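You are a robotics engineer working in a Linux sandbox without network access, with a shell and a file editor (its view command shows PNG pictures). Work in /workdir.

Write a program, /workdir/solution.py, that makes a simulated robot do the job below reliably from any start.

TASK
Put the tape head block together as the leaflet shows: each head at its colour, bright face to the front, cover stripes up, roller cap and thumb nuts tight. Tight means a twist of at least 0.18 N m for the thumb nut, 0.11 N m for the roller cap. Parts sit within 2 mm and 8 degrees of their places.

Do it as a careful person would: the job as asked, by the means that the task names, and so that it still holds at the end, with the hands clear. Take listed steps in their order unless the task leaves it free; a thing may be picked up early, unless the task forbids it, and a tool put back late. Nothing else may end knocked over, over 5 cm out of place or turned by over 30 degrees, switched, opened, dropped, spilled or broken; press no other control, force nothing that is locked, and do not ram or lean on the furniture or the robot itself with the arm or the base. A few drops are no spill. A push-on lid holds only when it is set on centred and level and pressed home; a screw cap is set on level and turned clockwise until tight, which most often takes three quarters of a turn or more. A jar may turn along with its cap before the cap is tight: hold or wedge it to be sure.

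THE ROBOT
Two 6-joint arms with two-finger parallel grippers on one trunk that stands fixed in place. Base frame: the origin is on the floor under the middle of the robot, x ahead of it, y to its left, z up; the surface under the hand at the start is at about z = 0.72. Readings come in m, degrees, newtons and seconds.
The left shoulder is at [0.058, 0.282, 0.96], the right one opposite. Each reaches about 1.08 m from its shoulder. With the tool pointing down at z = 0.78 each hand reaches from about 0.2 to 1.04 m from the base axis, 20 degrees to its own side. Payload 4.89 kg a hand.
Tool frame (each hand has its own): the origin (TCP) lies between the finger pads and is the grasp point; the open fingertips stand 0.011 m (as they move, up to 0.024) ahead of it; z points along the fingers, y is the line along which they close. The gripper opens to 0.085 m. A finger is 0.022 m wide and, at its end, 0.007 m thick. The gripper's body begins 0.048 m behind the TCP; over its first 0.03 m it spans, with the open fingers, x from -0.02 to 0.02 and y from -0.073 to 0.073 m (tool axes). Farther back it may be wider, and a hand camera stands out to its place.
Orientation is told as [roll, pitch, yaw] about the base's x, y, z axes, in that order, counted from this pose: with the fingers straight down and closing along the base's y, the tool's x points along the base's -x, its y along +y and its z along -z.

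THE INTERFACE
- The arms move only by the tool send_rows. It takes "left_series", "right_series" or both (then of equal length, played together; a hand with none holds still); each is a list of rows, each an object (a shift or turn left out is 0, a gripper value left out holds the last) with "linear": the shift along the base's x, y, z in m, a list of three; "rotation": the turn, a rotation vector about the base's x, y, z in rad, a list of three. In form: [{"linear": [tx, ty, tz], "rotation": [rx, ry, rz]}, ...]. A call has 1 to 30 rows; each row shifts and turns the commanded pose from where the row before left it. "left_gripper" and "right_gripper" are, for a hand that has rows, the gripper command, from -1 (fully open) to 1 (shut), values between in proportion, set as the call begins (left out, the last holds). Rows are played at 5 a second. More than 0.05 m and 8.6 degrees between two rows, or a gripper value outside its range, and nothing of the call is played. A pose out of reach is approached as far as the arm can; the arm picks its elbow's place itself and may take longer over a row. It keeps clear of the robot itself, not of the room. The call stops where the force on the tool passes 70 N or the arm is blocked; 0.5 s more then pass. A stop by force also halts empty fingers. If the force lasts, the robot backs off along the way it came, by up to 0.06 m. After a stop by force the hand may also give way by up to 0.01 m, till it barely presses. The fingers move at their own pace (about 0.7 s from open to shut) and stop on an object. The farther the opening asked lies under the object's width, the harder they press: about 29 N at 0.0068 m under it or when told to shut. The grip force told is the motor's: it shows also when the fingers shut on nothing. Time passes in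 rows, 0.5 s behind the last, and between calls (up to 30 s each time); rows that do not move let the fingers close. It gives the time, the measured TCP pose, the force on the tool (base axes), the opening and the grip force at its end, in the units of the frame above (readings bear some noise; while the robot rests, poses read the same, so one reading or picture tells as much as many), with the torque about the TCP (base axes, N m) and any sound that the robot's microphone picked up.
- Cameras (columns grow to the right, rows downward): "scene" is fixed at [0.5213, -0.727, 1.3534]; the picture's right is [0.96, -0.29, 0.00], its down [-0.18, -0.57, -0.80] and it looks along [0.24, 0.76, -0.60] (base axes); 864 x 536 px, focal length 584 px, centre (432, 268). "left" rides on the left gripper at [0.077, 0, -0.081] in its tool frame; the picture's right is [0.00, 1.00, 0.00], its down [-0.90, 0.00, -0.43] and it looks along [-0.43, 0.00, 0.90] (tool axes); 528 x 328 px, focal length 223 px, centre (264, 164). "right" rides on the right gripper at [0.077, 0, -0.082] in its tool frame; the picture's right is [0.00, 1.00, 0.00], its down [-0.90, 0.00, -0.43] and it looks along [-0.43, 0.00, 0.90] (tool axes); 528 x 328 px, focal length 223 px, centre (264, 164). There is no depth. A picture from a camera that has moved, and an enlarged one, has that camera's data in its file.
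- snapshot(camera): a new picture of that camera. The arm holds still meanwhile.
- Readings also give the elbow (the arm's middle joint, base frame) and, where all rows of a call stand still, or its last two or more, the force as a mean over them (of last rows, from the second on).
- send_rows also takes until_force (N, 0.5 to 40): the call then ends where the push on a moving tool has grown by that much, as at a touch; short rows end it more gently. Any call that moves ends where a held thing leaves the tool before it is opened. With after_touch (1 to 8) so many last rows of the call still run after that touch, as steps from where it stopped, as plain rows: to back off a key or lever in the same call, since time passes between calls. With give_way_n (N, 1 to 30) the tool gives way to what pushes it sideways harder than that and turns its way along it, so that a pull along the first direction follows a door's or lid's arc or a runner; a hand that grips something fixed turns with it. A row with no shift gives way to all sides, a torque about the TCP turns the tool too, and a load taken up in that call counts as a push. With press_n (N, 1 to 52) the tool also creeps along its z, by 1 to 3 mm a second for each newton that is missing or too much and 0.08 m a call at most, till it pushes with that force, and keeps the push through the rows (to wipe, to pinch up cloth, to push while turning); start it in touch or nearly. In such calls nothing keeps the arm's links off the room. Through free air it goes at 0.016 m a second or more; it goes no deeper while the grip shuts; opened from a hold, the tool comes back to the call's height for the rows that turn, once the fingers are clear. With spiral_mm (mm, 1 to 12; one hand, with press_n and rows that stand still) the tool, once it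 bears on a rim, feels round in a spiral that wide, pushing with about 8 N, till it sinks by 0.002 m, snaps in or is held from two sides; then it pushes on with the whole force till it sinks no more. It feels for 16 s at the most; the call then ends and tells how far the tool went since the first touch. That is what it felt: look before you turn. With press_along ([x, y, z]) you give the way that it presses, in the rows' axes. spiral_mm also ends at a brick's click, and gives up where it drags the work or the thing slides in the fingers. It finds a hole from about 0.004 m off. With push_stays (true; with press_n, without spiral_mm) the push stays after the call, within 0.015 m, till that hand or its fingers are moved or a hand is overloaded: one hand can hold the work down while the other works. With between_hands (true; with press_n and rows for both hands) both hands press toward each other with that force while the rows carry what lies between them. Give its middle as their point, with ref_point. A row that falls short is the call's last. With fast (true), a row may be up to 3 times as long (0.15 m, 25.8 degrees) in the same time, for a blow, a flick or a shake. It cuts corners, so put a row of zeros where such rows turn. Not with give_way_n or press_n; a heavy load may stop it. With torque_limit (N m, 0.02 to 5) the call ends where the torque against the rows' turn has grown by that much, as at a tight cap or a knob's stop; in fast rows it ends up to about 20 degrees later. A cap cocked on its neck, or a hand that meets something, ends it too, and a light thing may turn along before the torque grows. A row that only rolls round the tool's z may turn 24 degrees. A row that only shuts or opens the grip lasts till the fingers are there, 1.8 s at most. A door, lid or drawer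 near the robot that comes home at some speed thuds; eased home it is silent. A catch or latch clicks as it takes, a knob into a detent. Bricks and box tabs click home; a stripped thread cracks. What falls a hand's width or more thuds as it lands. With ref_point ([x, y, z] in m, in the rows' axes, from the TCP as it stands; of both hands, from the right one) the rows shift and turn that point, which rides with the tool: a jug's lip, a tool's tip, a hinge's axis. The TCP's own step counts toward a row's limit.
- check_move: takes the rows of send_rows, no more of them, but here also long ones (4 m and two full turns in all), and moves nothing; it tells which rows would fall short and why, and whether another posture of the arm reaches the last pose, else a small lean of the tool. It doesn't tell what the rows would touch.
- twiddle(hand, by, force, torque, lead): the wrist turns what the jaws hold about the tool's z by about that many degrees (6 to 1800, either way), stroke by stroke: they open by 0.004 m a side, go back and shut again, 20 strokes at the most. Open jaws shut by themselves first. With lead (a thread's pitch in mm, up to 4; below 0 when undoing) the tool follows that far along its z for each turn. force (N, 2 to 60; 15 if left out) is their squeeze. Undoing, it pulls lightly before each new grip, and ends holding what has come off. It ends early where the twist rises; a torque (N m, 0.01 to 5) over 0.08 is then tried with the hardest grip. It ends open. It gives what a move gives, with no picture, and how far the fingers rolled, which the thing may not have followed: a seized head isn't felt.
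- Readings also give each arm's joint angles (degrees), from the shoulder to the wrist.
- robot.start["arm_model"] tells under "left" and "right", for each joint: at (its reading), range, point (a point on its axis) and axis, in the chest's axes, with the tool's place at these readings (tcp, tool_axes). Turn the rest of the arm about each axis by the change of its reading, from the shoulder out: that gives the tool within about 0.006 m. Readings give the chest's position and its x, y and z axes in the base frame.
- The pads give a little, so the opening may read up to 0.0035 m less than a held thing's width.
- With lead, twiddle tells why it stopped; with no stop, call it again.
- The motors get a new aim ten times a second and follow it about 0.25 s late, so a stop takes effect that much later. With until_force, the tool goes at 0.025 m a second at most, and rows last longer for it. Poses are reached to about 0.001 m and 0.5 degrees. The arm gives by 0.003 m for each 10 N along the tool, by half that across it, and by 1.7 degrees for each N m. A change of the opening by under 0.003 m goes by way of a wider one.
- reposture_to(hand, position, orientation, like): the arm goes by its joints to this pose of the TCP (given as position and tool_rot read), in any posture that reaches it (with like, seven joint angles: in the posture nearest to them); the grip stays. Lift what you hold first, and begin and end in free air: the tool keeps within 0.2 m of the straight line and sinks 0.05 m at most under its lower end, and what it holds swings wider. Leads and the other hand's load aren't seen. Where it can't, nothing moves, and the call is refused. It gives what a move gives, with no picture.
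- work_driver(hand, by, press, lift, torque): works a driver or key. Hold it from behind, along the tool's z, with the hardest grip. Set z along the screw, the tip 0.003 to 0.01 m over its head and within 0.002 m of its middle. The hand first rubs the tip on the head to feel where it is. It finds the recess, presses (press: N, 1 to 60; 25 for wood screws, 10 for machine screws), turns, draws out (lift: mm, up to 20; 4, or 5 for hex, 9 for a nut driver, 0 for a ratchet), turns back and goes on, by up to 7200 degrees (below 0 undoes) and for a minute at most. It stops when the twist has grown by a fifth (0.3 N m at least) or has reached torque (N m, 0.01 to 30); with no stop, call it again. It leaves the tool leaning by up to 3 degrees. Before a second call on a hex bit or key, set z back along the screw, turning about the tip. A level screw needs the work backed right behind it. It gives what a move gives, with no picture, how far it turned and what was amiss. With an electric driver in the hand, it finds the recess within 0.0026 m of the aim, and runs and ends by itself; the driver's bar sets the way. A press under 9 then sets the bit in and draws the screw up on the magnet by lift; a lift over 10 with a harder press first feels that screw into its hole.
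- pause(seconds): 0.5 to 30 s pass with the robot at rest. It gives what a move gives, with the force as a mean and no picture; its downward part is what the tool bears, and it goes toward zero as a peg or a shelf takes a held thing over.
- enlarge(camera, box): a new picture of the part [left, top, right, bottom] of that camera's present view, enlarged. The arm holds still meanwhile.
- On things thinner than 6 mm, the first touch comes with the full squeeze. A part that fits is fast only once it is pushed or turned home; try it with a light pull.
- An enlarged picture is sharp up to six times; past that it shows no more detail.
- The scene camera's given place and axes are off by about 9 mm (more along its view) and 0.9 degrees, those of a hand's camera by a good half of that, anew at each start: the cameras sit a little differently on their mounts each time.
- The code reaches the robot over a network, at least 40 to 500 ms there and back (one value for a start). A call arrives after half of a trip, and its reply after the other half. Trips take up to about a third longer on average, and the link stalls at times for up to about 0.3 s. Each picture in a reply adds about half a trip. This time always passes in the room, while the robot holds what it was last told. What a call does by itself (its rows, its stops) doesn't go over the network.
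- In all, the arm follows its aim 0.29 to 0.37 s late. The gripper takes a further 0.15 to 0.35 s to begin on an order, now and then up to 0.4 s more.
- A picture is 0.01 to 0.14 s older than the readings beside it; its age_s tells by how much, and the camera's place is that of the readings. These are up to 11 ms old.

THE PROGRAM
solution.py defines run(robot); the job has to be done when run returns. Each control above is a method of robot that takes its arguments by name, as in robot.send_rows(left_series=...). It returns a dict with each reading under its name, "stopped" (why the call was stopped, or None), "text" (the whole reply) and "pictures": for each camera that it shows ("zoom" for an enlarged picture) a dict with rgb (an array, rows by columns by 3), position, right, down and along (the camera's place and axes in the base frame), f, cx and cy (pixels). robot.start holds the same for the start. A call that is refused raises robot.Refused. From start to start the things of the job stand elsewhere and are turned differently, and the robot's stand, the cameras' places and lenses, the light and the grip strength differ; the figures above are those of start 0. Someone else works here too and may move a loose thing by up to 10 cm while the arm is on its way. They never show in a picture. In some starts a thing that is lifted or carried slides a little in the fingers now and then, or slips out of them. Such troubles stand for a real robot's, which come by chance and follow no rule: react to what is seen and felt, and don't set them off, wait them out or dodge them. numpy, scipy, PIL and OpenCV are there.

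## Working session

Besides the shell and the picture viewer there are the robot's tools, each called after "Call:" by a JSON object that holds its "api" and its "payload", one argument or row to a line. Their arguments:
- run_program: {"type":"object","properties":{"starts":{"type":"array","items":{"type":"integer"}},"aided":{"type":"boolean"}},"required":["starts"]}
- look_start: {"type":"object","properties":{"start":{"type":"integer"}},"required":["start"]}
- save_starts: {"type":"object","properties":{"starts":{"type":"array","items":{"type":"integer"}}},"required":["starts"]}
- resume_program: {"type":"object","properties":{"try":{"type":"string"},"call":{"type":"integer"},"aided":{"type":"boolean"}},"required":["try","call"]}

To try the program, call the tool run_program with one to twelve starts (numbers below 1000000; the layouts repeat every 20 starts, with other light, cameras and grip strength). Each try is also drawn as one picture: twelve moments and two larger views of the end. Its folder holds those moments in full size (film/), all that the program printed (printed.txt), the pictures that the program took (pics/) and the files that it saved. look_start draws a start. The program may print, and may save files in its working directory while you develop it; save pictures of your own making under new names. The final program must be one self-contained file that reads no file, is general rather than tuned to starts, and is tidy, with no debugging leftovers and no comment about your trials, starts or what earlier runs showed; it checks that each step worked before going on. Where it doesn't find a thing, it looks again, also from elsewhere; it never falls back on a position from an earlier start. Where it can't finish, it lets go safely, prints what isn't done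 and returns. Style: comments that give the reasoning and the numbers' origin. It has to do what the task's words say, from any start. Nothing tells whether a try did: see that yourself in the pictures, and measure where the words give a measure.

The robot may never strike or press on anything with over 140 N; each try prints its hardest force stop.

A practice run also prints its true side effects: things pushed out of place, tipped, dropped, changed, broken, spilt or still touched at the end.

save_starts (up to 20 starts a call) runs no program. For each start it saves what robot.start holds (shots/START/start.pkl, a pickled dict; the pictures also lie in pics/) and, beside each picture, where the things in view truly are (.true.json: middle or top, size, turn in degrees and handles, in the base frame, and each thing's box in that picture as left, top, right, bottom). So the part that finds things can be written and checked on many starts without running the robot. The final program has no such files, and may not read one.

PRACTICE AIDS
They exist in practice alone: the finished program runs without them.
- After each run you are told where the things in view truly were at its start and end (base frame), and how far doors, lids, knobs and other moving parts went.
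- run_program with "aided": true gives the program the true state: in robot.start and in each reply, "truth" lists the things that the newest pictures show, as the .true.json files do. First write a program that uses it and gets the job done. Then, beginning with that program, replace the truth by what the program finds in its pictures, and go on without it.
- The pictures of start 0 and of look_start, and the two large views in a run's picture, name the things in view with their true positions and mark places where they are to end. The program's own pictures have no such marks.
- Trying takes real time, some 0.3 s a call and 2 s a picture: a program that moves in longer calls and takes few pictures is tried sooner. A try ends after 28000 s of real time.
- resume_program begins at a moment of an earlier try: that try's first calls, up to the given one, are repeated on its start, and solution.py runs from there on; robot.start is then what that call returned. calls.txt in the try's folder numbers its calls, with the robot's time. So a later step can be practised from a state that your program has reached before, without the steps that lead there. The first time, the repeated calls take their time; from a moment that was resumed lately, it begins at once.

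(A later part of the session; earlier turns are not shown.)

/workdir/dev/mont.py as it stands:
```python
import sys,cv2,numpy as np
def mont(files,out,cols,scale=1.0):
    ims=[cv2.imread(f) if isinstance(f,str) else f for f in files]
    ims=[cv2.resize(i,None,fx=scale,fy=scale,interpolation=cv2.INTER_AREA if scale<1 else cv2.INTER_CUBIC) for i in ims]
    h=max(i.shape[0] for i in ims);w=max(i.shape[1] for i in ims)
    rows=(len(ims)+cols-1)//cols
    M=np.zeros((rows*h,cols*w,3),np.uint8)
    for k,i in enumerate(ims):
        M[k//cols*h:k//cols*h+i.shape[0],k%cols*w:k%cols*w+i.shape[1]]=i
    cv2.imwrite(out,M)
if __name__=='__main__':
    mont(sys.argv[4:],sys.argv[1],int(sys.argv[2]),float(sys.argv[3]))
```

View /tmp/a.png

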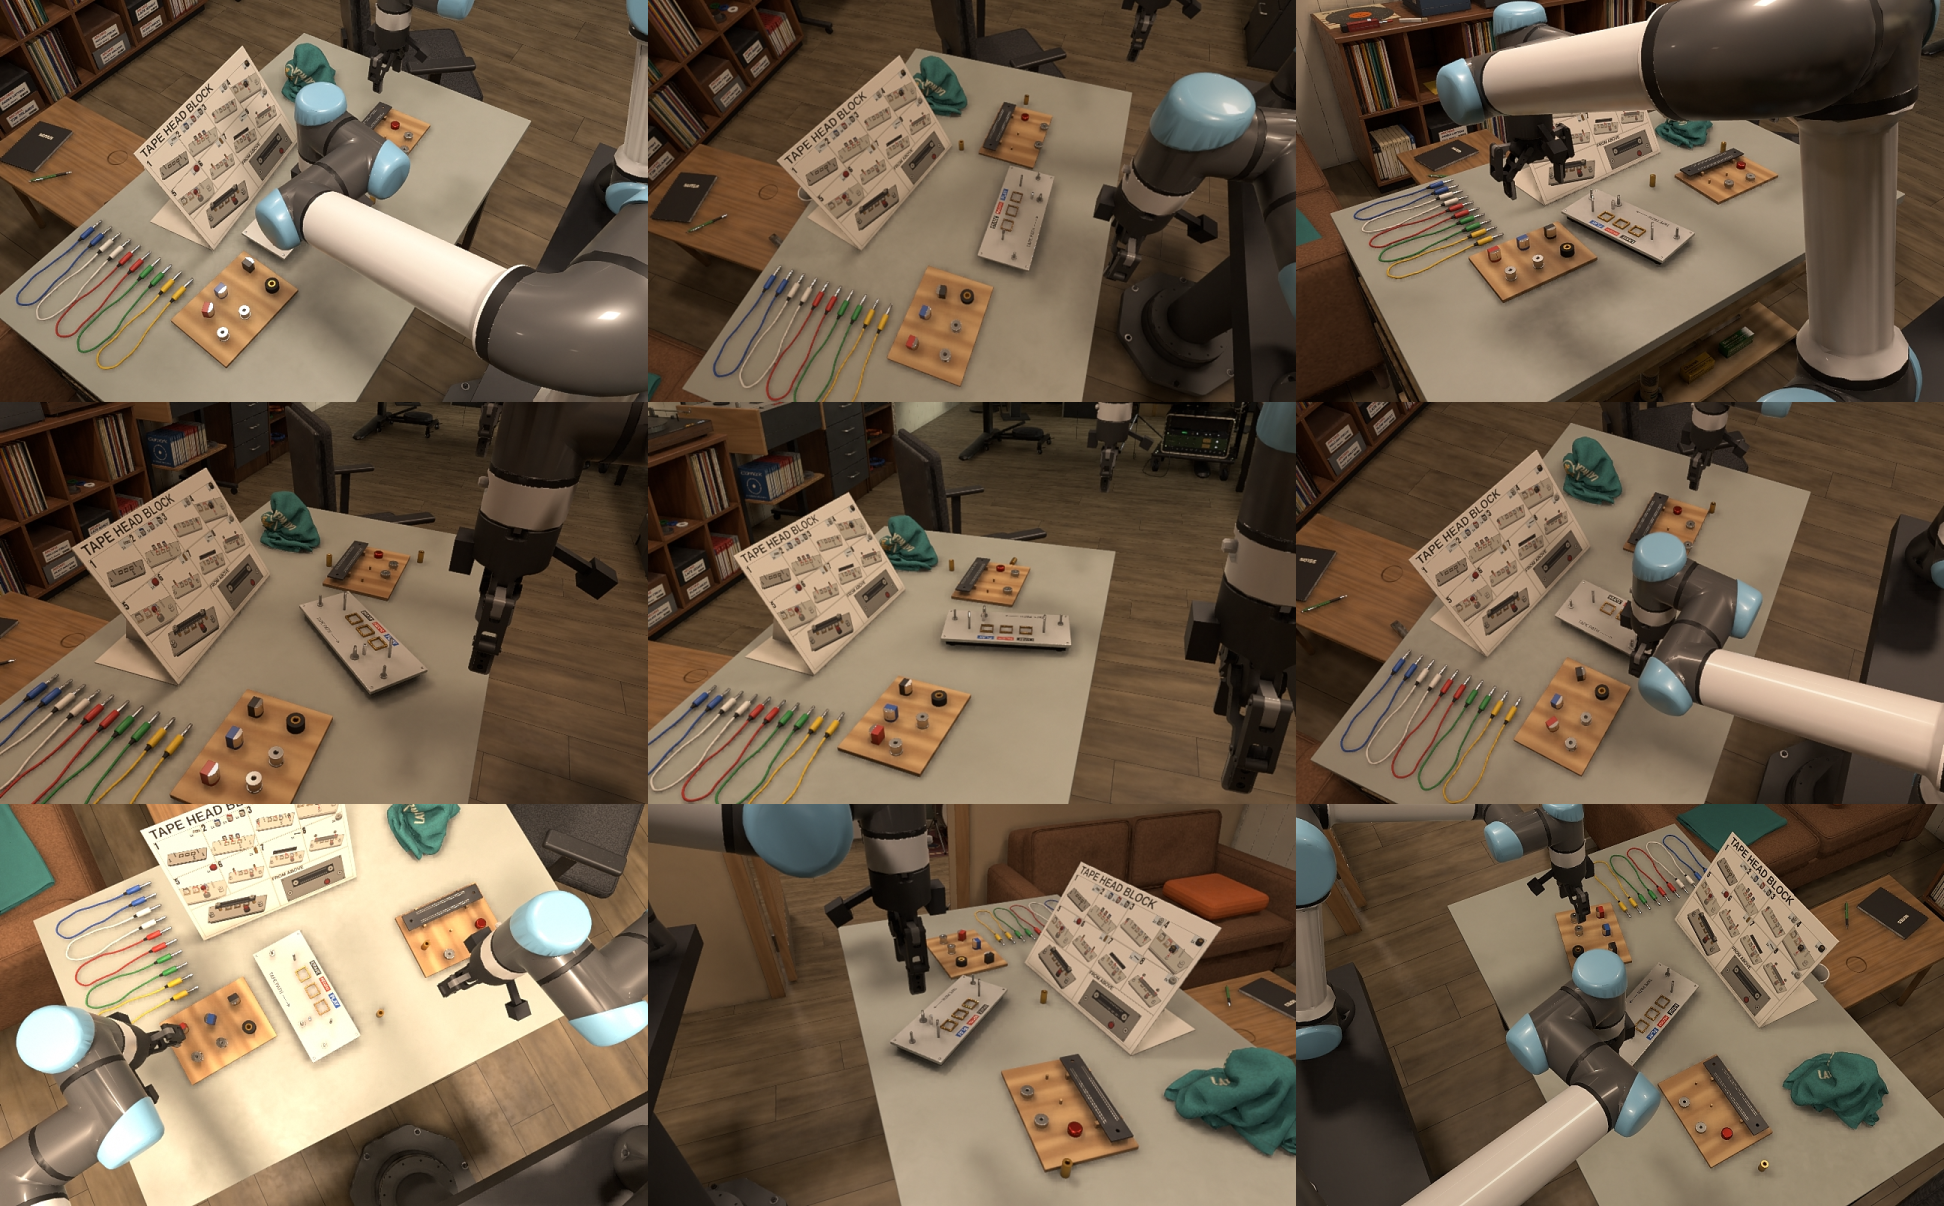

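View /tmp/b.png

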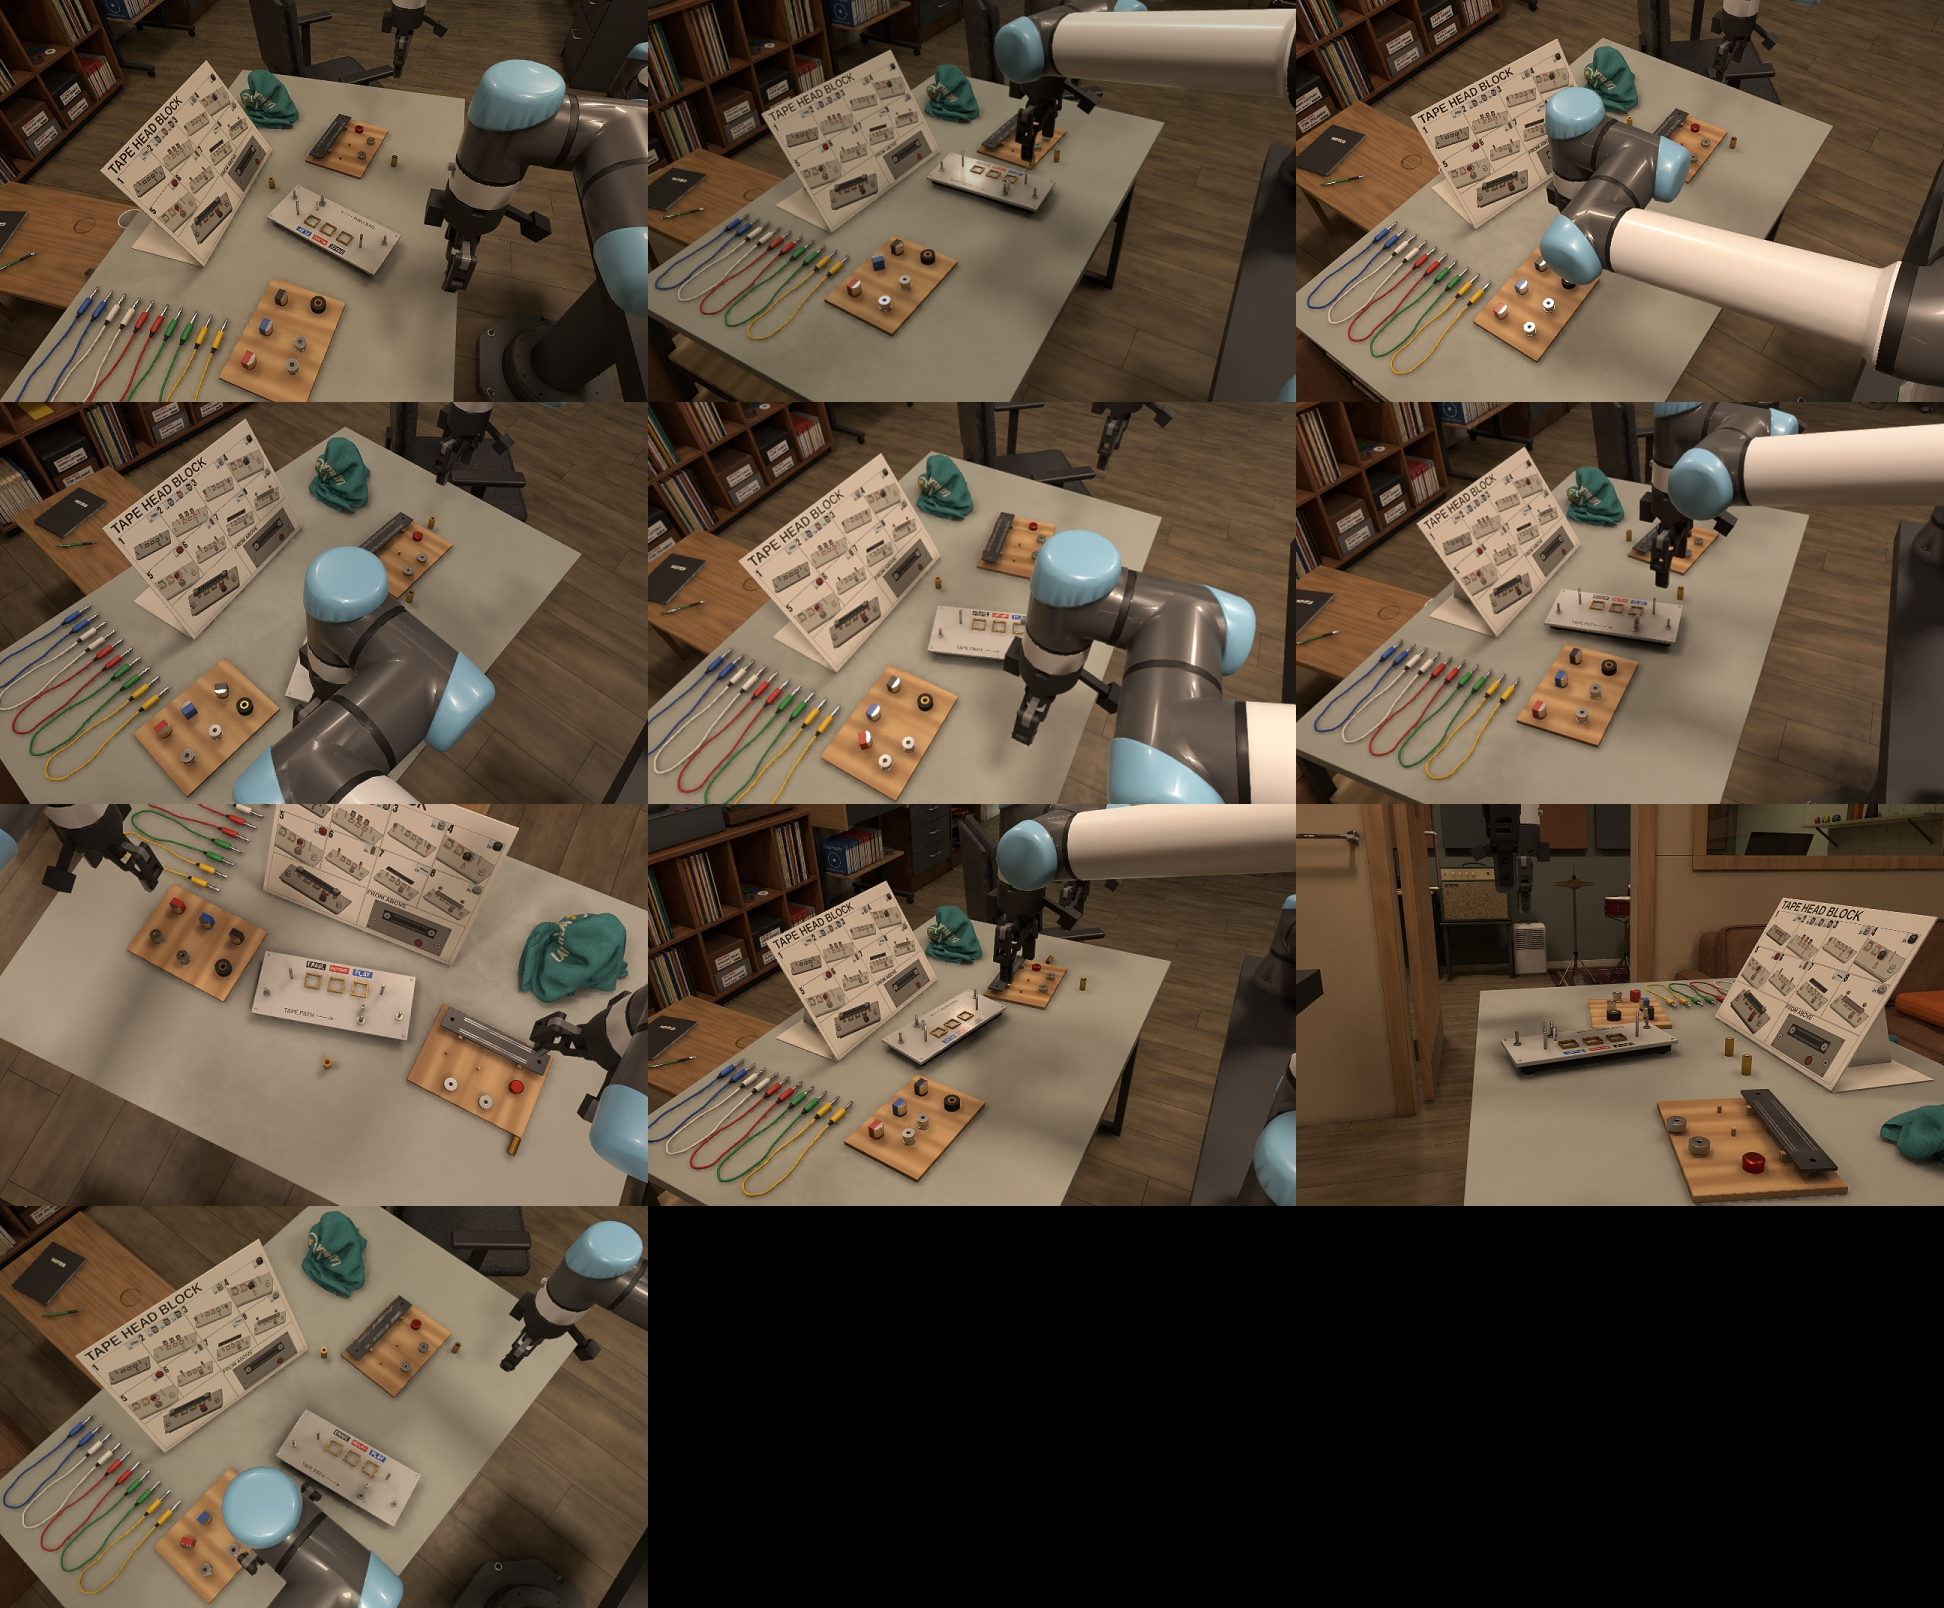

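```bash
cd /workdir; python3 - <<'E'
import json,pickle
for s in range(13,20):
    seen={}
    for c in ['scene','left','right']:
        for t in json.load(open(f'shots/{s}/pics/000_{c}.true.json'))['things']:
            if 'yaw' not in t: print('   ',t); continue
            seen[(t['name'],tuple(t['centre']))]=t
    print(s, '; '.join(f"{''.join(w[:3] for w in t['name'].split())} {t['centre'][0]*1000:.0f},{t['centre'][1]*1000:.0f},{t['centre'][2]*1000:.0f} y{t['yaw']:.0f}"+(f" T{t['tilt']}" if t['tilt'] else '') for t in seen.values() if 'jack' not in t['name']))
for s in range(20):
    d=pickle.load(open(f'shots/{s}/start.pkl','rb'))
    p=d['pictures']
    print(s,d['left_position'],d['left_tool_rot'],d['right_position'],d['right_tool_rot'],d['chest position'],d['chest axes'][0],p['scene']['position'],p['scene']['f'],p['left']['f'],p['right']['f'],p['left']['rgb'].shape, p['scene']['rgb'].shape)
E
cat > solution.py <<'E'
def run(robot):
    print([m for m in dir(robot) if not m.startswith('_')])
    r=robot.enlarge(camera='scene',box=[90,30,420,330])
    print(r['text']); print({k:(v.shape if k=='rgb' else v) for k,v in r['pictures']['zoom'].items()})
    for b in ([100,150,250,300],[170,90,320,240],[260,40,410,190],[180,200,330,330],[280,140,420,270]):
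        r=robot.enlarge(camera='scene',box=b)
        print({k:(v.shape if k=='rgb' else v) for k,v in r['pictures']['zoom'].items()})
    r=robot.enlarge(camera='scene',box=[360,265,570,435])
    r=robot.enlarge(camera='scene',box=[420,110,630,260])
    print(r['text'])
E
```

```text
    {'name': 'teal band t-shirt', 'centre': [1.074, -0.36, 0.755], 'corners': [[1.046, -0.46, 0.726], [1.176, -0.424, 0.727], [1.112, -0.276, 0.73], [0.965, -0.293, 0.724]], 'top_z': 0.848, 'own_corners': [[0.993, -0.356, 0.722], [1.069, -0.338, 0.721], [1.09, -0.459, 0.721], [1.013, -0.287, 0.723]], 'lies_open': 0.17, 'neck': [1.165, -0.413, 0.722], 'box': [411, 47, 494, 149]}
    {'name': 'teal band t-shirt', 'centre': [1.074, -0.36, 0.755], 'corners': [[1.046, -0.46, 0.726], [1.176, -0.424, 0.727], [1.112, -0.276, 0.73], [0.965, -0.293, 0.724]], 'top_z': 0.848, 'own_corners': [[0.993, -0.356, 0.722], [1.069, -0.338, 0.721], [1.09, -0.459, 0.721], [1.013, -0.287, 0.723]], 'lies_open': 0.17, 'neck': [1.165, -0.413, 0.722], 'box': [0, 286, 45, 328]}
    {'name': 'teal band t-shirt', 'centre': [1.074, -0.36, 0.755], 'corners': [[1.046, -0.46, 0.726], [1.176, -0.424, 0.727], [1.112, -0.276, 0.73], [0.965, -0.293, 0.724]], 'top_z': 0.848, 'own_corners': [[0.993, -0.356, 0.722], [1.069, -0.338, 0.721], [1.09, -0.459, 0.721], [1.013, -0.287, 0.723]], 'lies_open': 0.17, 'neck': [1.165, -0.413, 0.722], 'box': [195, 233, 294, 328]}
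13 heapla 723,48,758 y-63; erahea 814,289,743 y-133; rechea 832,416,743 y-90; plahea 830,359,743 y83; guirol 757,416,741 y-90; spapil 682,-164,736 y42; guirol 757,351,741 y-90; spapil 786,-396,736 y-144; pinrol 756,278,739 y-90; heacov 844,-260,744 y-90; thunut 730,-220,737 y-90; thunut 730,-276,737 y99; rolcap 783,-330,737 y-90; heaparboa 788,-260,731 y-90; heaparboa 792,346,725 y-90
14 heapla 743,104,758 y-160; erahea 878,320,743 y-90; rechea 860,443,743 y-49; plahea 878,390,743 y-90; guirol 803,460,741 y-90; spapil 948,23,736 y-3; guirol 784,412,741 y49; spapil 696,-219,736 y-66; pinrol 803,322,739 y-90; heacov 884,-201,744 y-80; thunut 765,-181,737 y-80; thunut 777,-250,737 y-80; rolcap 818,-293,737 y144; heaparboa 838,390,725 y-90; heaparboa 829,-210,731 y-80
15 heapla 747,58,758 y-170; erahea 768,215,743 y-88; rechea 767,373,743 y-89; plahea 766,285,743 y-88; guirol 688,351,741 y-88; spapil 853,-287,736 y127; guirol 690,287,741 y-88; spapil 636,-89,736 y4; pinrol 693,214,739 y-88; heacov 779,-316,744 y-99; thunut 672,-259,737 y-99; thunut 661,-329,737 y-99; rolcap 703,-358,737 y121; heaparboa 725,283,725 y-88; heaparboa 723,-308,731 y-99
16 heapla 745,-14,758 y-76; erahea 773,215,743 y-94; rechea 782,355,743 y-94; plahea 777,285,743 y-94; guirol 707,360,741 y-94; spapil 626,-426,728 y-93 T90; guirol 690,290,741 y26; spapil 618,-57,736 y-72; pinrol 705,209,739 y-44; heacov 791,-325,744 y-93; thunut 679,-280,737 y-93; thunut 675,-350,737 y-93; rolcap 726,-392,737 y-93; heaparboa 737,288,725 y-94; heaparboa 735,-323,731 y-93
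17 heapla 764,41,758 y76; erahea 695,268,743 y-95; rechea 706,407,743 y-95; plahea 700,337,743 y-95; guirol 645,393,741 y-62; spapil 535,-301,736 y42; guirol 643,347,741 y-78; spapil 671,-408,728 y3 T90; pinrol 620,276,739 y-95; heacov 737,-257,744 y-85; thunut 620,-226,737 y-85; thunut 626,-296,737 y-85; rolcap 682,-332,737 y-85; heaparboa 681,-262,731 y-85; heaparboa 660,341,725 y-95
18 heapla 756,3,758 y-170; erahea 915,164,743 y-98; rechea 926,315,743 y108; plahea 924,234,743 y-98; guirol 881,324,741 y-146; spapil 1004,-61,736 y157; guirol 850,249,741 y-98; spapil 995,-151,736 y-37; pinrol 840,177,739 y-98; heacov 938,-370,744 y-97; thunut 812,-328,737 y-107; thunut 821,-386,737 y-97; rolcap 869,-432,737 y-97; heaparboa 884,239,725 y-98; heaparboa 882,-363,731 y-97
19 heapla 730,104,758 y-170; erahea 875,313,743 y54; rechea 875,452,743 y-153; plahea 884,393,743 y-90; guirol 809,464,741 y-90; spapil 721,-297,736 y-101; guirol 793,398,741 y31; spapil 956,-73,736 y-84; pinrol 809,326,739 y-90; heacov 896,-215,744 y-91; thunut 782,-174,737 y-91; thunut 782,-244,737 y-91; rolcap 834,-284,737 y-91; heaparboa 844,393,725 y-90; heaparboa 840,-214,731 y-91
0 [0.7149, 0.2741, 0.9831] [0.0, 0.0, 0.0] [0.5821, -0.2323, 1.0694] [0.0, 0.0, 0.0] [0.0, -0.0, 0.96] [1.0, -0.0004, 0.0] [ 0.5213 -0.727   1.3534] 584.0 222.9 222.9 (328, 528, 3) (536, 864, 3)
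1 [0.5342, 0.1695, 1.0013] [0.0, 0.0, 0.0] [0.6449, -0.2696, 0.9885] [0.0, 0.0, 0.0] [-0.0001, 0.0002, 0.9599] [1.0, -0.0004, 0.0] [0.1779 0.6789 1.8244] 736.3 222.9 222.9 (328, 528, 3) (536, 864, 3)
2 [0.5069, 0.3561, 1.0785] [0.0, 0.0, 0.0] [0.5315, -0.1785, 1.0781] [0.0, 0.0, 0.0] [0.0, 0.0001, 0.9602] [1.0, 0.0, 0.0] [0.6244 0.6846 1.6094] 520.7 222.9 222.9 (328, 528, 3) (536, 864, 3)
3 [0.6496, 0.3829, 1.003] [0.0, 0.0, 0.0] [0.5704, -0.1813, 1.018] [0.0, 0.0, 0.0] [-0.0002, -0.0001, 0.9599] [1.0, -0.0004, 0.0] [-0.0799  0.7348  1.4957] 736.3 222.9 222.9 (328, 528, 3) (536, 864, 3)
4 [0.5407, 0.3592, 1.0214] [0.0, 0.0, 0.0] [0.618, -0.2414, 1.069] [0.0, 0.0, 0.0] [0.0001, 0.0001, 0.96] [1.0, -0.0004, 0.0] [0.5462 0.8111 1.3503] 609.5 222.9 222.9 (328, 528, 3) (536, 864, 3)
5 [0.4071, 0.5804, 1.1214] [0.0, 0.0, 0.0] [0.587, -0.3795, 1.0352] [-0.1, 0.0, 0.0] [-0.0, -0.0001, 0.9599] [1.0, -0.0004, 0.0] [0.5135 0.9816 1.4633] 736.3 222.9 222.9 (328, 528, 3) (536, 864, 3)
6 [0.5886, 0.2217, 0.9869] [0.0, 0.0, 0.0] [0.6626, -0.2863, 0.9779] [0.0, 0.0, 0.0] [0.0002, -0.0001, 0.96] [1.0, -0.0004, 0.0] [0.4381 0.7081 1.8788] 736.3 222.9 222.9 (328, 528, 3) (536, 864, 3)
7 [0.6983, 0.3789, 0.9993] [0.0, 0.0, 0.0] [0.5673, -0.1866, 1.0096] [0.0, 0.0, 0.0] [0.0, -0.0002, 0.9599] [1.0, -0.0004, 0.0] [0.5275 0.1284 1.7641] 578.6 222.9 222.9 (328, 528, 3) (536, 864, 3)
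8 [0.66, 0.3028, 1.0418] [0.0, 0.0, 0.0] [0.6279, -0.2754, 1.0299] [0.0, 0.0, 0.0] [0.0001, 0.0001, 0.96] [1.0, -0.0004, 0.0] [ 0.5359 -0.809   1.3562] 582.6 222.9 222.9 (328, 528, 3) (536, 864, 3)
9 [0.6859, 0.2985, 0.982] [0.0, 0.0, 0.0] [0.5454, -0.1299, 1.032] [0.0, 0.0, -0.1] [-0.0001, -0.0001, 0.9599] [1.0, -0.0004, 0.0] [ 0.3448 -0.5465  1.9351] 736.3 222.9 222.9 (328, 528, 3) (536, 864, 3)
10 [0.5214, 0.3, 1.0077] [0.0, 0.0, 0.0] [0.6658, -0.287, 0.9777] [0.0, 0.0, 0.0] [-0.0002, -0.0, 0.9599] [1.0, -0.0004, 0.0] [0.6122 0.6689 1.5076] 543.3 222.9 222.9 (328, 528, 3) (536, 864, 3)
11 [0.5507, 0.1059, 1.036] [0.0, 0.0, 0.0] [0.6074, -0.2972, 0.9808] [0.0, 0.0, 0.0] [0.0001, -0.0, 0.96] [1.0, 0.0, 0.0] [0.256  0.8896 1.5366] 736.3 222.9 222.9 (328, 528, 3) (536, 864, 3)
12 [0.6546, 0.3252, 1.0334] [0.0, 0.0, 0.0] [0.6824, -0.2877, 1.0031] [0.0, 0.0, 0.0] [-0.0001, 0.0, 0.9599] [1.0, -0.0004, 0.0] [0.306  0.7535 1.789 ] 736.3 222.9 222.9 (328, 528, 3) (536, 864, 3)
13 [0.5503, 0.2416, 0.9976] [0.0, 0.0, 0.0] [0.7318, -0.3241, 0.9798] [0.0, 0.0, 0.0] [0.0002, -0.0, 0.96] [1.0, -0.0004, 0.0] [0.3917 0.4454 1.6071] 626.5 222.9 222.9 (328, 528, 3) (536, 864, 3)
14 [0.5771, 0.3513, 0.9724] [0.0, 0.0, 0.0] [0.6551, -0.2203, 1.0454] [0.0, 0.0, 0.0] [0.0001, 0.0, 0.9601] [1.0, -0.0004, 0.0] [0.5361 0.6519 1.5302] 574.9 222.9 222.9 (328, 528, 3) (536, 864, 3)
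15 [0.57, 0.2227, 1.0366] [0.0, 0.0, 0.0] [0.5282, -0.1874, 1.0428] [0.0, 0.0, -0.1] [0.0002, 0.0002, 0.9599] [1.0, -0.0004, 0.0] [0.3549 0.9568 1.569 ] 736.3 222.9 222.9 (328, 528, 3) (536, 864, 3)
16 [0.6862, 0.3024, 1.0575] [0.0, 0.0, 0.0] [0.6901, -0.368, 1.0679] [-0.1, 0.0, 0.0] [-0.0001, -0.0001, 0.9599] [1.0, -0.0004, 0.0] [ 0.4229 -0.1369  1.7493] 734.6 222.9 222.9 (328, 528, 3) (536, 864, 3)
17 [0.5149, 0.2214, 1.0506] [0.0, 0.0, 0.0] [0.5392, -0.1528, 0.9835] [0.0, 0.0, 0.0] [0.0, 0.0001, 0.9601] [1.0, -0.0004, 0.0] [0.193  0.992  1.4954] 736.3 222.9 222.9 (328, 528, 3) (536, 864, 3)
18 [0.658, 0.1754, 0.9792] [0.0, 0.0, 0.0] [0.6129, -0.3154, 1.0467] [0.0, 0.0, 0.0] [0.0, -0.0, 0.96] [1.0, -0.0004, 0.0] [ 0.601  -0.9257  1.0626] 724.8 222.9 222.9 (328, 528, 3) (536, 864, 3)
19 [0.7052, 0.3043, 1.0287] [0.0, 0.0, 0.0] [0.6048, -0.228, 0.982] [0.0, 0.0, 0.0] [0.0001, 0.0, 0.96] [1.0, -0.0004, 0.0] [0.6205 0.3168 1.7467] 619.3 222.9 222.9 (328, 528, 3) (536, 864, 3)
```

Call:
{"api": "run_program", "payload": {
  "starts": [19],
  "aided": true
}}

```text
start 19: the program ran to its end; ended at 2 s after 8 calls; force stops 0; side effects: none; picture: runs/002_start19/film.png
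truly, at the start (base frame, m): head plate middle [0.73, 0.104, 0.758], turned -170.0 degrees; erase head middle [0.875, 0.313, 0.743], turned 54.0 degrees; record head middle [0.875, 0.452, 0.743], turned -153.0 degrees; playback head middle [0.884, 0.393, 0.743], turned -90.0 degrees; guide roller middle [0.809, 0.464, 0.741], turned -90.0 degrees; spacer pillar middle [0.721, -0.297, 0.736], turned -101.0 degrees; guide roller middle [0.793, 0.398, 0.741], turned 31.0 degrees; spacer pillar middle [0.956, -0.073, 0.736], turned -84.0 degrees; pinch roller middle [0.809, 0.326, 0.739], turned -90.0 degrees; head cover middle [0.896, -0.215, 0.744], turned -91.0 degrees; thumb nut middle [0.782, -0.174, 0.737], turned -91.0 degrees; thumb nut middle [0.782, -0.244, 0.737], turned -91.0 degrees; roller cap middle [0.834, -0.284, 0.737], turned -91.0 degrees; head parts board middle [0.844, 0.393, 0.725], turned -90.0 degrees; head parts board middle [0.84, -0.214, 0.731], turned -91.0 degrees; yellow jack plug middle [0.958, 0.439, 0.727], turned 180.0 degrees
truly, at the end (base frame, m): head plate middle [0.73, 0.104, 0.758], turned -170.0 degrees; erase head middle [0.875, 0.313, 0.743], turned 54.0 degrees; record head middle [0.875, 0.452, 0.743], turned -153.0 degrees; playback head middle [0.884, 0.393, 0.743], turned -90.0 degrees; guide roller middle [0.809, 0.464, 0.741], turned -90.0 degrees; spacer pillar middle [0.721, -0.297, 0.736], turned -101.0 degrees; guide roller middle [0.793, 0.398, 0.741], turned 31.0 degrees; spacer pillar middle [0.956, -0.073, 0.736], turned -84.0 degrees; pinch roller middle [0.809, 0.326, 0.739], turned -90.0 degrees; head cover middle [0.896, -0.215, 0.744], turned -91.0 degrees; thumb nut middle [0.782, -0.174, 0.737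], turned -91.0 degrees; thumb nut middle [0.782, -0.244, 0.737], turned -91.0 degrees; roller cap middle [0.834, -0.284, 0.737], turned -91.0 degrees; head parts board middle [0.844, 0.393, 0.725], turned -90.0 degrees; head parts board middle [0.84, -0.214, 0.731], turned -91.0 degrees; yellow jack plug middle [0.958, 0.439, 0.727], turned 180.0 degrees
['Refused', 'start']
1.79 times; it has an f, cx and cy of its own
{'position': array([0.6205, 0.3168, 1.7467]), 'right': array([-0.7453, -0.6667,  0.    ]), 'down': array([-0.6287,  0.7028, -0.3329]), 'along': array([ 0.2219, -0.2481, -0.943 ]), 'f': 1106.4, 'cx': 748.2, 'cy': 425.2, 'age_s': 0.017, 'rgb': (536, 864, 3)}
{'position': array([0.6205, 0.3168, 1.7467]), 'right': array([-0.7453, -0.6667,  0.    ]), 'down': array([-0.6287,  0.7028, -0.3329]), 'along': array([ 0.2219, -0.2481, -0.943 ]), 'f': 2212.8, 'cx': 1350.3, 'cy': 421.7, 'age_s': 0.018, 'rgb': (536, 864, 3)}
{'position': array([0.6205, 0.3168, 1.7467]), 'right': array([-0.7453, -0.6667,  0.    ]), 'down': array([-0.6287,  0.7028, -0.3329]), 'along': array([ 0.2219, -0.2481, -0.943 ]), 'f': 2212.8, 'cx': 1100.2, 'cy': 636.1, 'age_s': 0.032, 'rgb': (536, 864, 3)}
{'position': array([0.6205, 0.3168, 1.7467]), 'right': array([-0.7453, -0.6667,  0.    ]), 'down': array([-0.6287,  0.7028, -0.3329]), 'along': array([ 0.2219, -0.2481, -0.943 ]), 'f': 2212.8, 'cx': 778.6, 'cy': 814.7, 'age_s': 0.033, 'rgb': (536, 864, 3)}
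{'position': array([0.6205, 0.3168, 1.7467]), 'right': array([-0.7453, -0.6667,  0.    ]), 'down': array([-0.6287,  0.7028, -0.3329]), 'along': array([ 0.2219, -0.2481, -0.943 ]), 'f': 2553.2, 'cx': 1161.8, 'cy': 280.4, 'age_s': 0.047, 'rgb': (536, 864, 3)}
{'position': array([0.6205, 0.3168, 1.7467]), 'right': array([-0.7453, -0.6667,  0.    ]), 'down': array([-0.6287,  0.7028, -0.3329]), 'along': array([ 0.2219, -0.2481, -0.943 ]), 'f': 2553.2, 'cx': 770.1, 'cy': 527.8, 'age_s': 0.028, 'rgb': (536, 864, 3)}
3.57 times; it has an f, cx and cy of its own
```

```bash
cd /workdir; ls -R runs/002_start19; cat runs/002_start19/calls.txt; python3 dev/mont.py /tmp/a.png 2 1 runs/002_start19/pics/00[2-7]*.png
```

```text
runs/002_start19:
calls.txt
film
film.png
pics
printed.txt
solution.py

runs/002_start19/film:
00_0s.png
01_0s.png
02_0s.png
03_0s.png
04_0s.png
05_0s.png
06_2s.png
07_2s.png
08_2s.png
09_2s.png
10_2s.png
11_2s.png

runs/002_start19/pics:
000_left.json
000_left.png
000_right.json
000_right.png
000_scene.json
000_scene.png
001_zoom.json
001_zoom.png
002_zoom.json
002_zoom.png
003_zoom.json
003_zoom.png
004_zoom.json
004_zoom.png
005_zoom.json
005_zoom.png
006_zoom.json
006_zoom.png
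007_zoom.json
007_zoom.png
008_zoom.json
008_zoom.png
1 0.1 s enlarge
2 0.3 s enlarge
3 0.5 s enlarge
4 0.7 s enlarge
5 0.8 s enlarge
6 1.0 s enlarge
7 1.2 s enlarge
8 1.4 s enlarge
```

View /tmp/a.png

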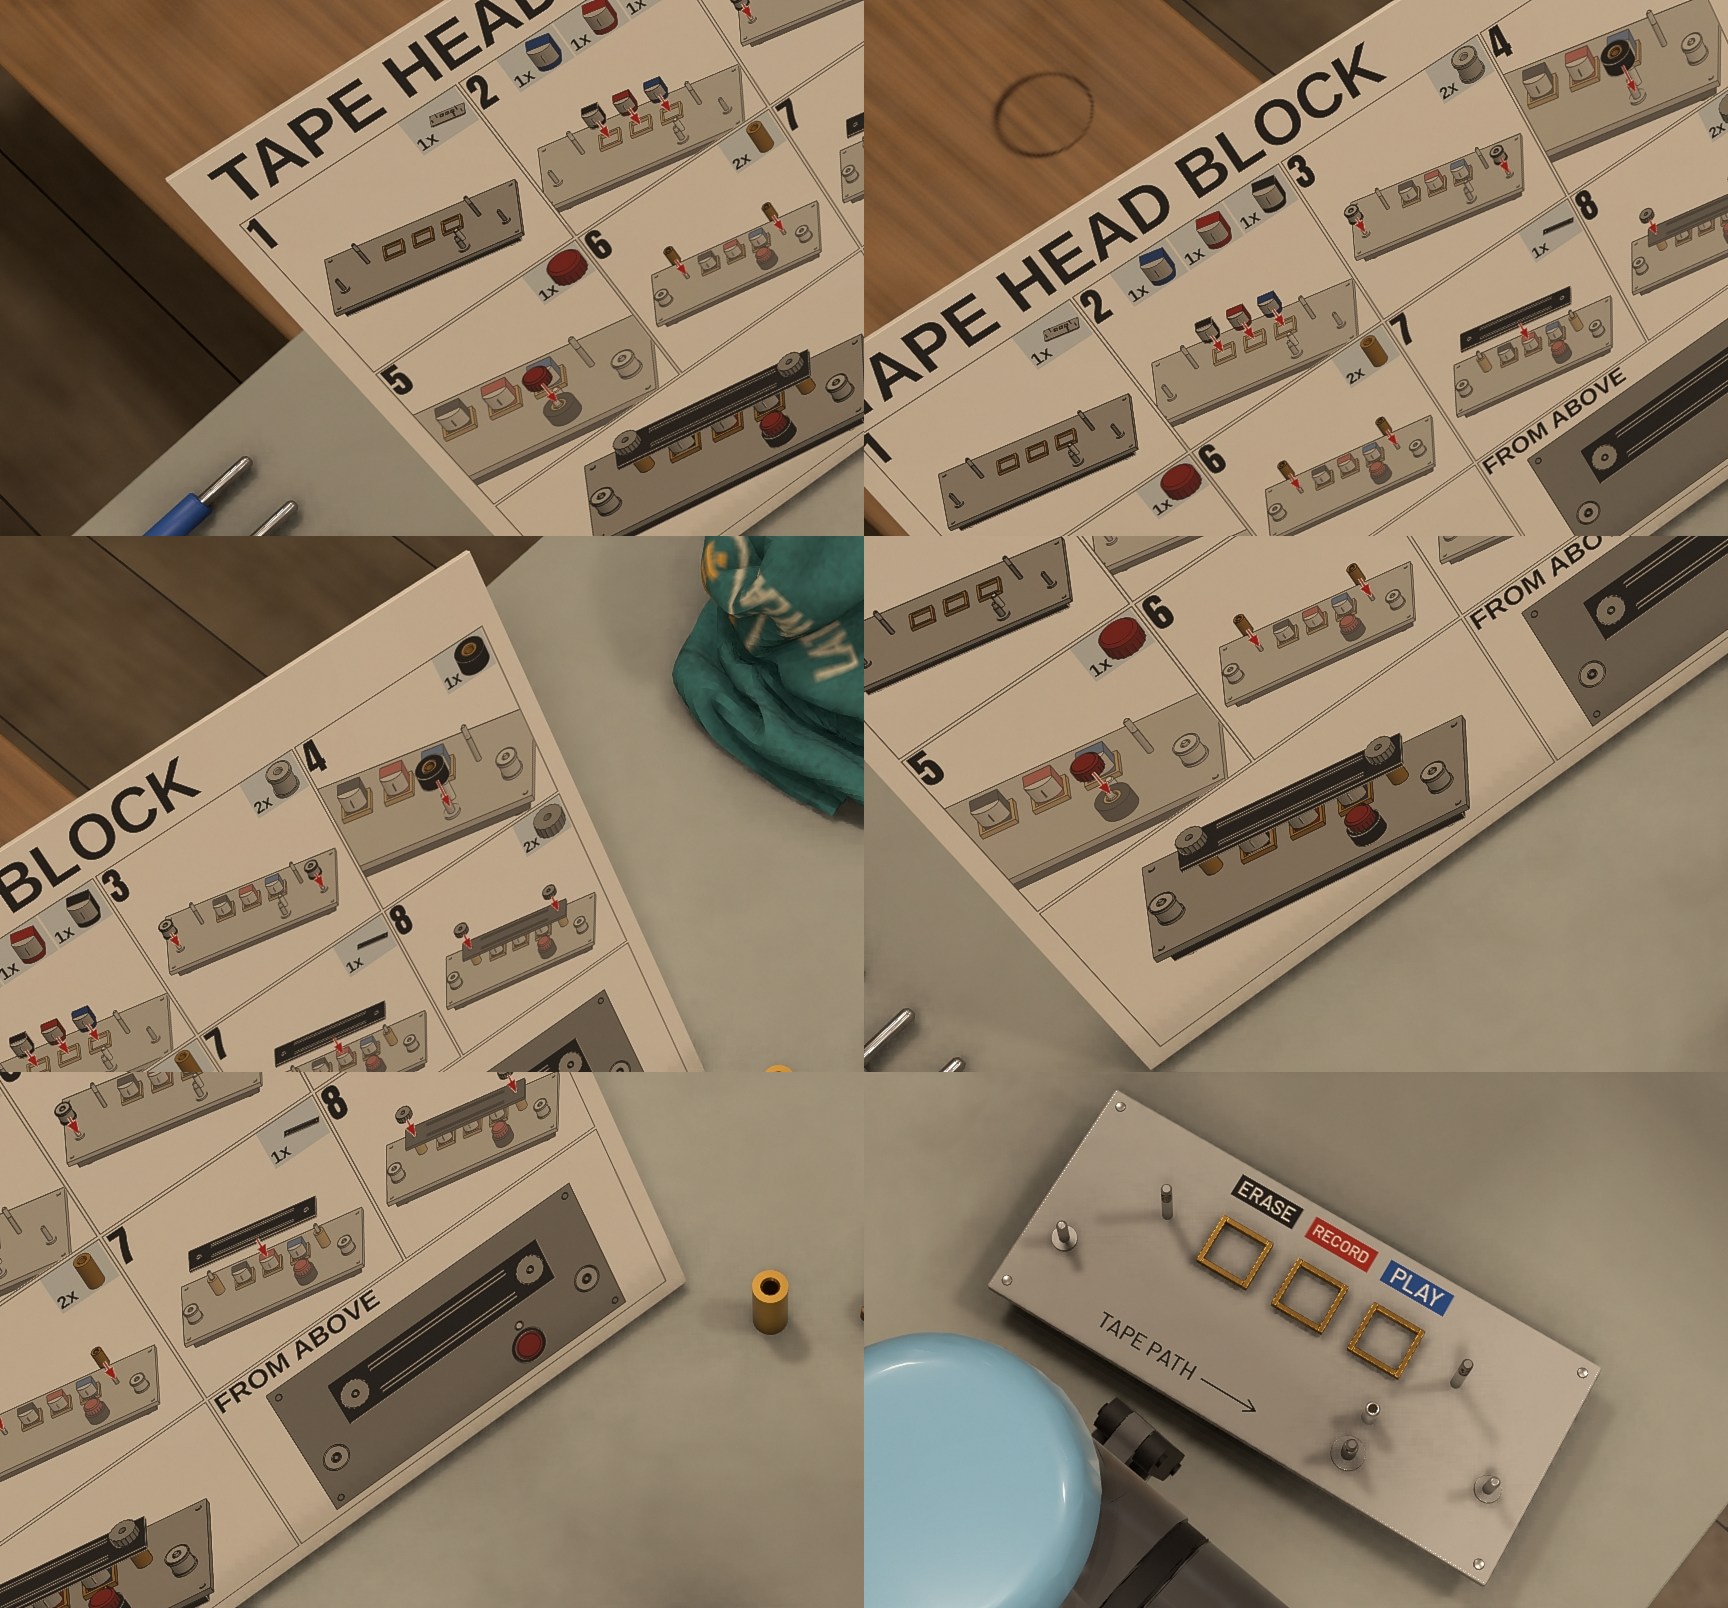

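```bash
cd /workdir; cat > dev/base.py <<'E'
import numpy as np, pickle, time, json
from scipy.spatial.transform import Rotation as Rot
R0=np.diag([-1.,1.,-1.])
def rpy(r,p,y): return Rot.from_euler('xyz',[r,p,y],degrees=True).as_matrix()@R0
class Bot:
    def __init__(s,robot):
        s.r=robot; s.last=dict(robot.start); s.log=[]
    def pose(s,h):
        return np.array(s.last[h+'_position'],float), rpy(*s.last[h+'_tool_rot'])
    def call(s,name,**k):
        t=time.time()
        r=getattr(s.r,name)(**k)
        s.last.update({a:b for a,b in r.items() if a!='pictures'})
        s.dt=time.time()-t
        return r
    def rows(s,h,p,R,step=0.045,turn=8.):
        p0,Ra=s.pose(h)
        d=np.array(p)-p0; w=Rot.from_matrix(R@Ra.T).as_rotvec()
        n=int(max(1,np.ceil(np.linalg.norm(d)/step),np.ceil(np.degrees(np.linalg.norm(w))/turn)))
        return [{'linear':(d/n).tolist(),'rotation':(w/n).tolist()}]*n
    def move(s,h,p,R,grip=None,step=0.045,still=0,**k):
        rows=s.rows(h,p,R,step)+[{'linear':[0,0,0]}]*still
        if grip is not None: k[h+'_gripper']=grip
        while rows:
            r=s.call('send_rows',**{h+'_series':rows[:30]},**k); rows=rows[30:]
            if r['stopped']: break
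        q,Q=s.pose(h)
        print(h,'move',np.round(p,4),'err',np.round((q-p)*1000,1),np.round(np.degrees(Rot.from_matrix(Q@R.T).as_rotvec()),2),'F',r[h+'_ft_force'],'M',r[h+'_moment'],'open',r[h+'_opening'],r[h+'_grip_force'],'stop',r['stopped'],'t',r['time_s'],'real %.1f'%s.dt,list(r.get('pictures',{})))
        return r
    def shot(s,h,box=None,tag=''):
        r=s.call('snapshot',camera=h) if box is None else s.call('enlarge',camera=h,box=[float(b) for b in box])
        pic=dict(list(r['pictures'].values())[0]); pic['hand']=h; pic['tag']=tag
        if h!='scene': pic['tcp'],pic['R']=s.pose(h)
        pic['truth']=r.get('truth'); pic['box']=box
        s.log.append(pic); print('shot',len(s.log)-1,h,tag,box,pic['f'],pic['cx'],pic['cy'],pic['rgb'].shape,'real %.1f'%s.dt)
        return pic
    def zoom_at(s,h,P,z,tag=''):
        p,R=s.pose(h)
        c=p+R@np.array([0.077,0,-0.081]); ax=R@np.array([[0,1,0],[-0.9028,0,-0.43],[-0.43,0,0.9028]]).T
        v=ax.T@(np.array(P)-c); u=264+222.9*v[0]/v[2]; w=164+222.9*v[1]/v[2]
        hw,hh=264/z,164/z
        u=np.clip(u,hw,528-hw); w=np.clip(w,hh,328-hh)
        return s.shot(h,[round(u-hw),round(w-hh),round(u+hw),round(w+hh)],tag)
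    def save(s): pickle.dump(s.log,open('log.pkl','wb'))
E
cat dev/base.py > solution.py; cat >> solution.py <<'E'
def run(robot):
    b=Bot(robot)
    T=robot.start['truth']; print(T)
    T=T['things'] if isinstance(T,dict) else T
    get=lambda n,i=0:np.array([t for t in T if t['name']==n][i]['centre'])
    try:
        pl=get('head plate'); pl[2]=0.745
        h='left'
        r=b.move(h,pl+[0,0,0.15],rpy(0,0,0)); print(r['text']); print(r.keys())
        r=b.call('pause',seconds=1); print(r['text'])
        r=robot.snapshot(camera=h); print(r['text'],r.keys())
        for yaw in (0,90,150,0,-90):
            R=rpy(0,0,yaw)
            if yaw==0 : b.move(h,pl+[0,0,0.15],rpy(0,0,0))
            b.move(h,pl+[0,0,0.13],R)
            b.shot(h,tag='plate'); b.zoom_at(h,pl,1.6,'plate')
        b.move(h,pl+[0,0,0.15],rpy(0,0,0))
        for n in ('erase head','playback head','guide roller','pinch roller'):
            P=get(n)
            b.move(h,P+[0,0,0.12],rpy(0,0,0))
            b.move(h,P+[0,0,0.05],rpy(0,0,0))
            b.zoom_at(h,P,4,n)
        b.shot(h)
        b.move(h,[0.6,0.35,1.0],rpy(0,0,0))
        h='right'
        for n in ('thumb nut','roller cap','spacer pillar','head cover'):
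            P=get(n)
            b.move(h,P+[0,0,0.12],rpy(0,0,0))
            b.move(h,P+[0,0,0.05],rpy(0,0,0))
            b.zoom_at(h,P,4 if n!='head cover' else 1.4,n)
        b.shot(h)
    finally:
        b.save()
E
```

```text
(no output)
```

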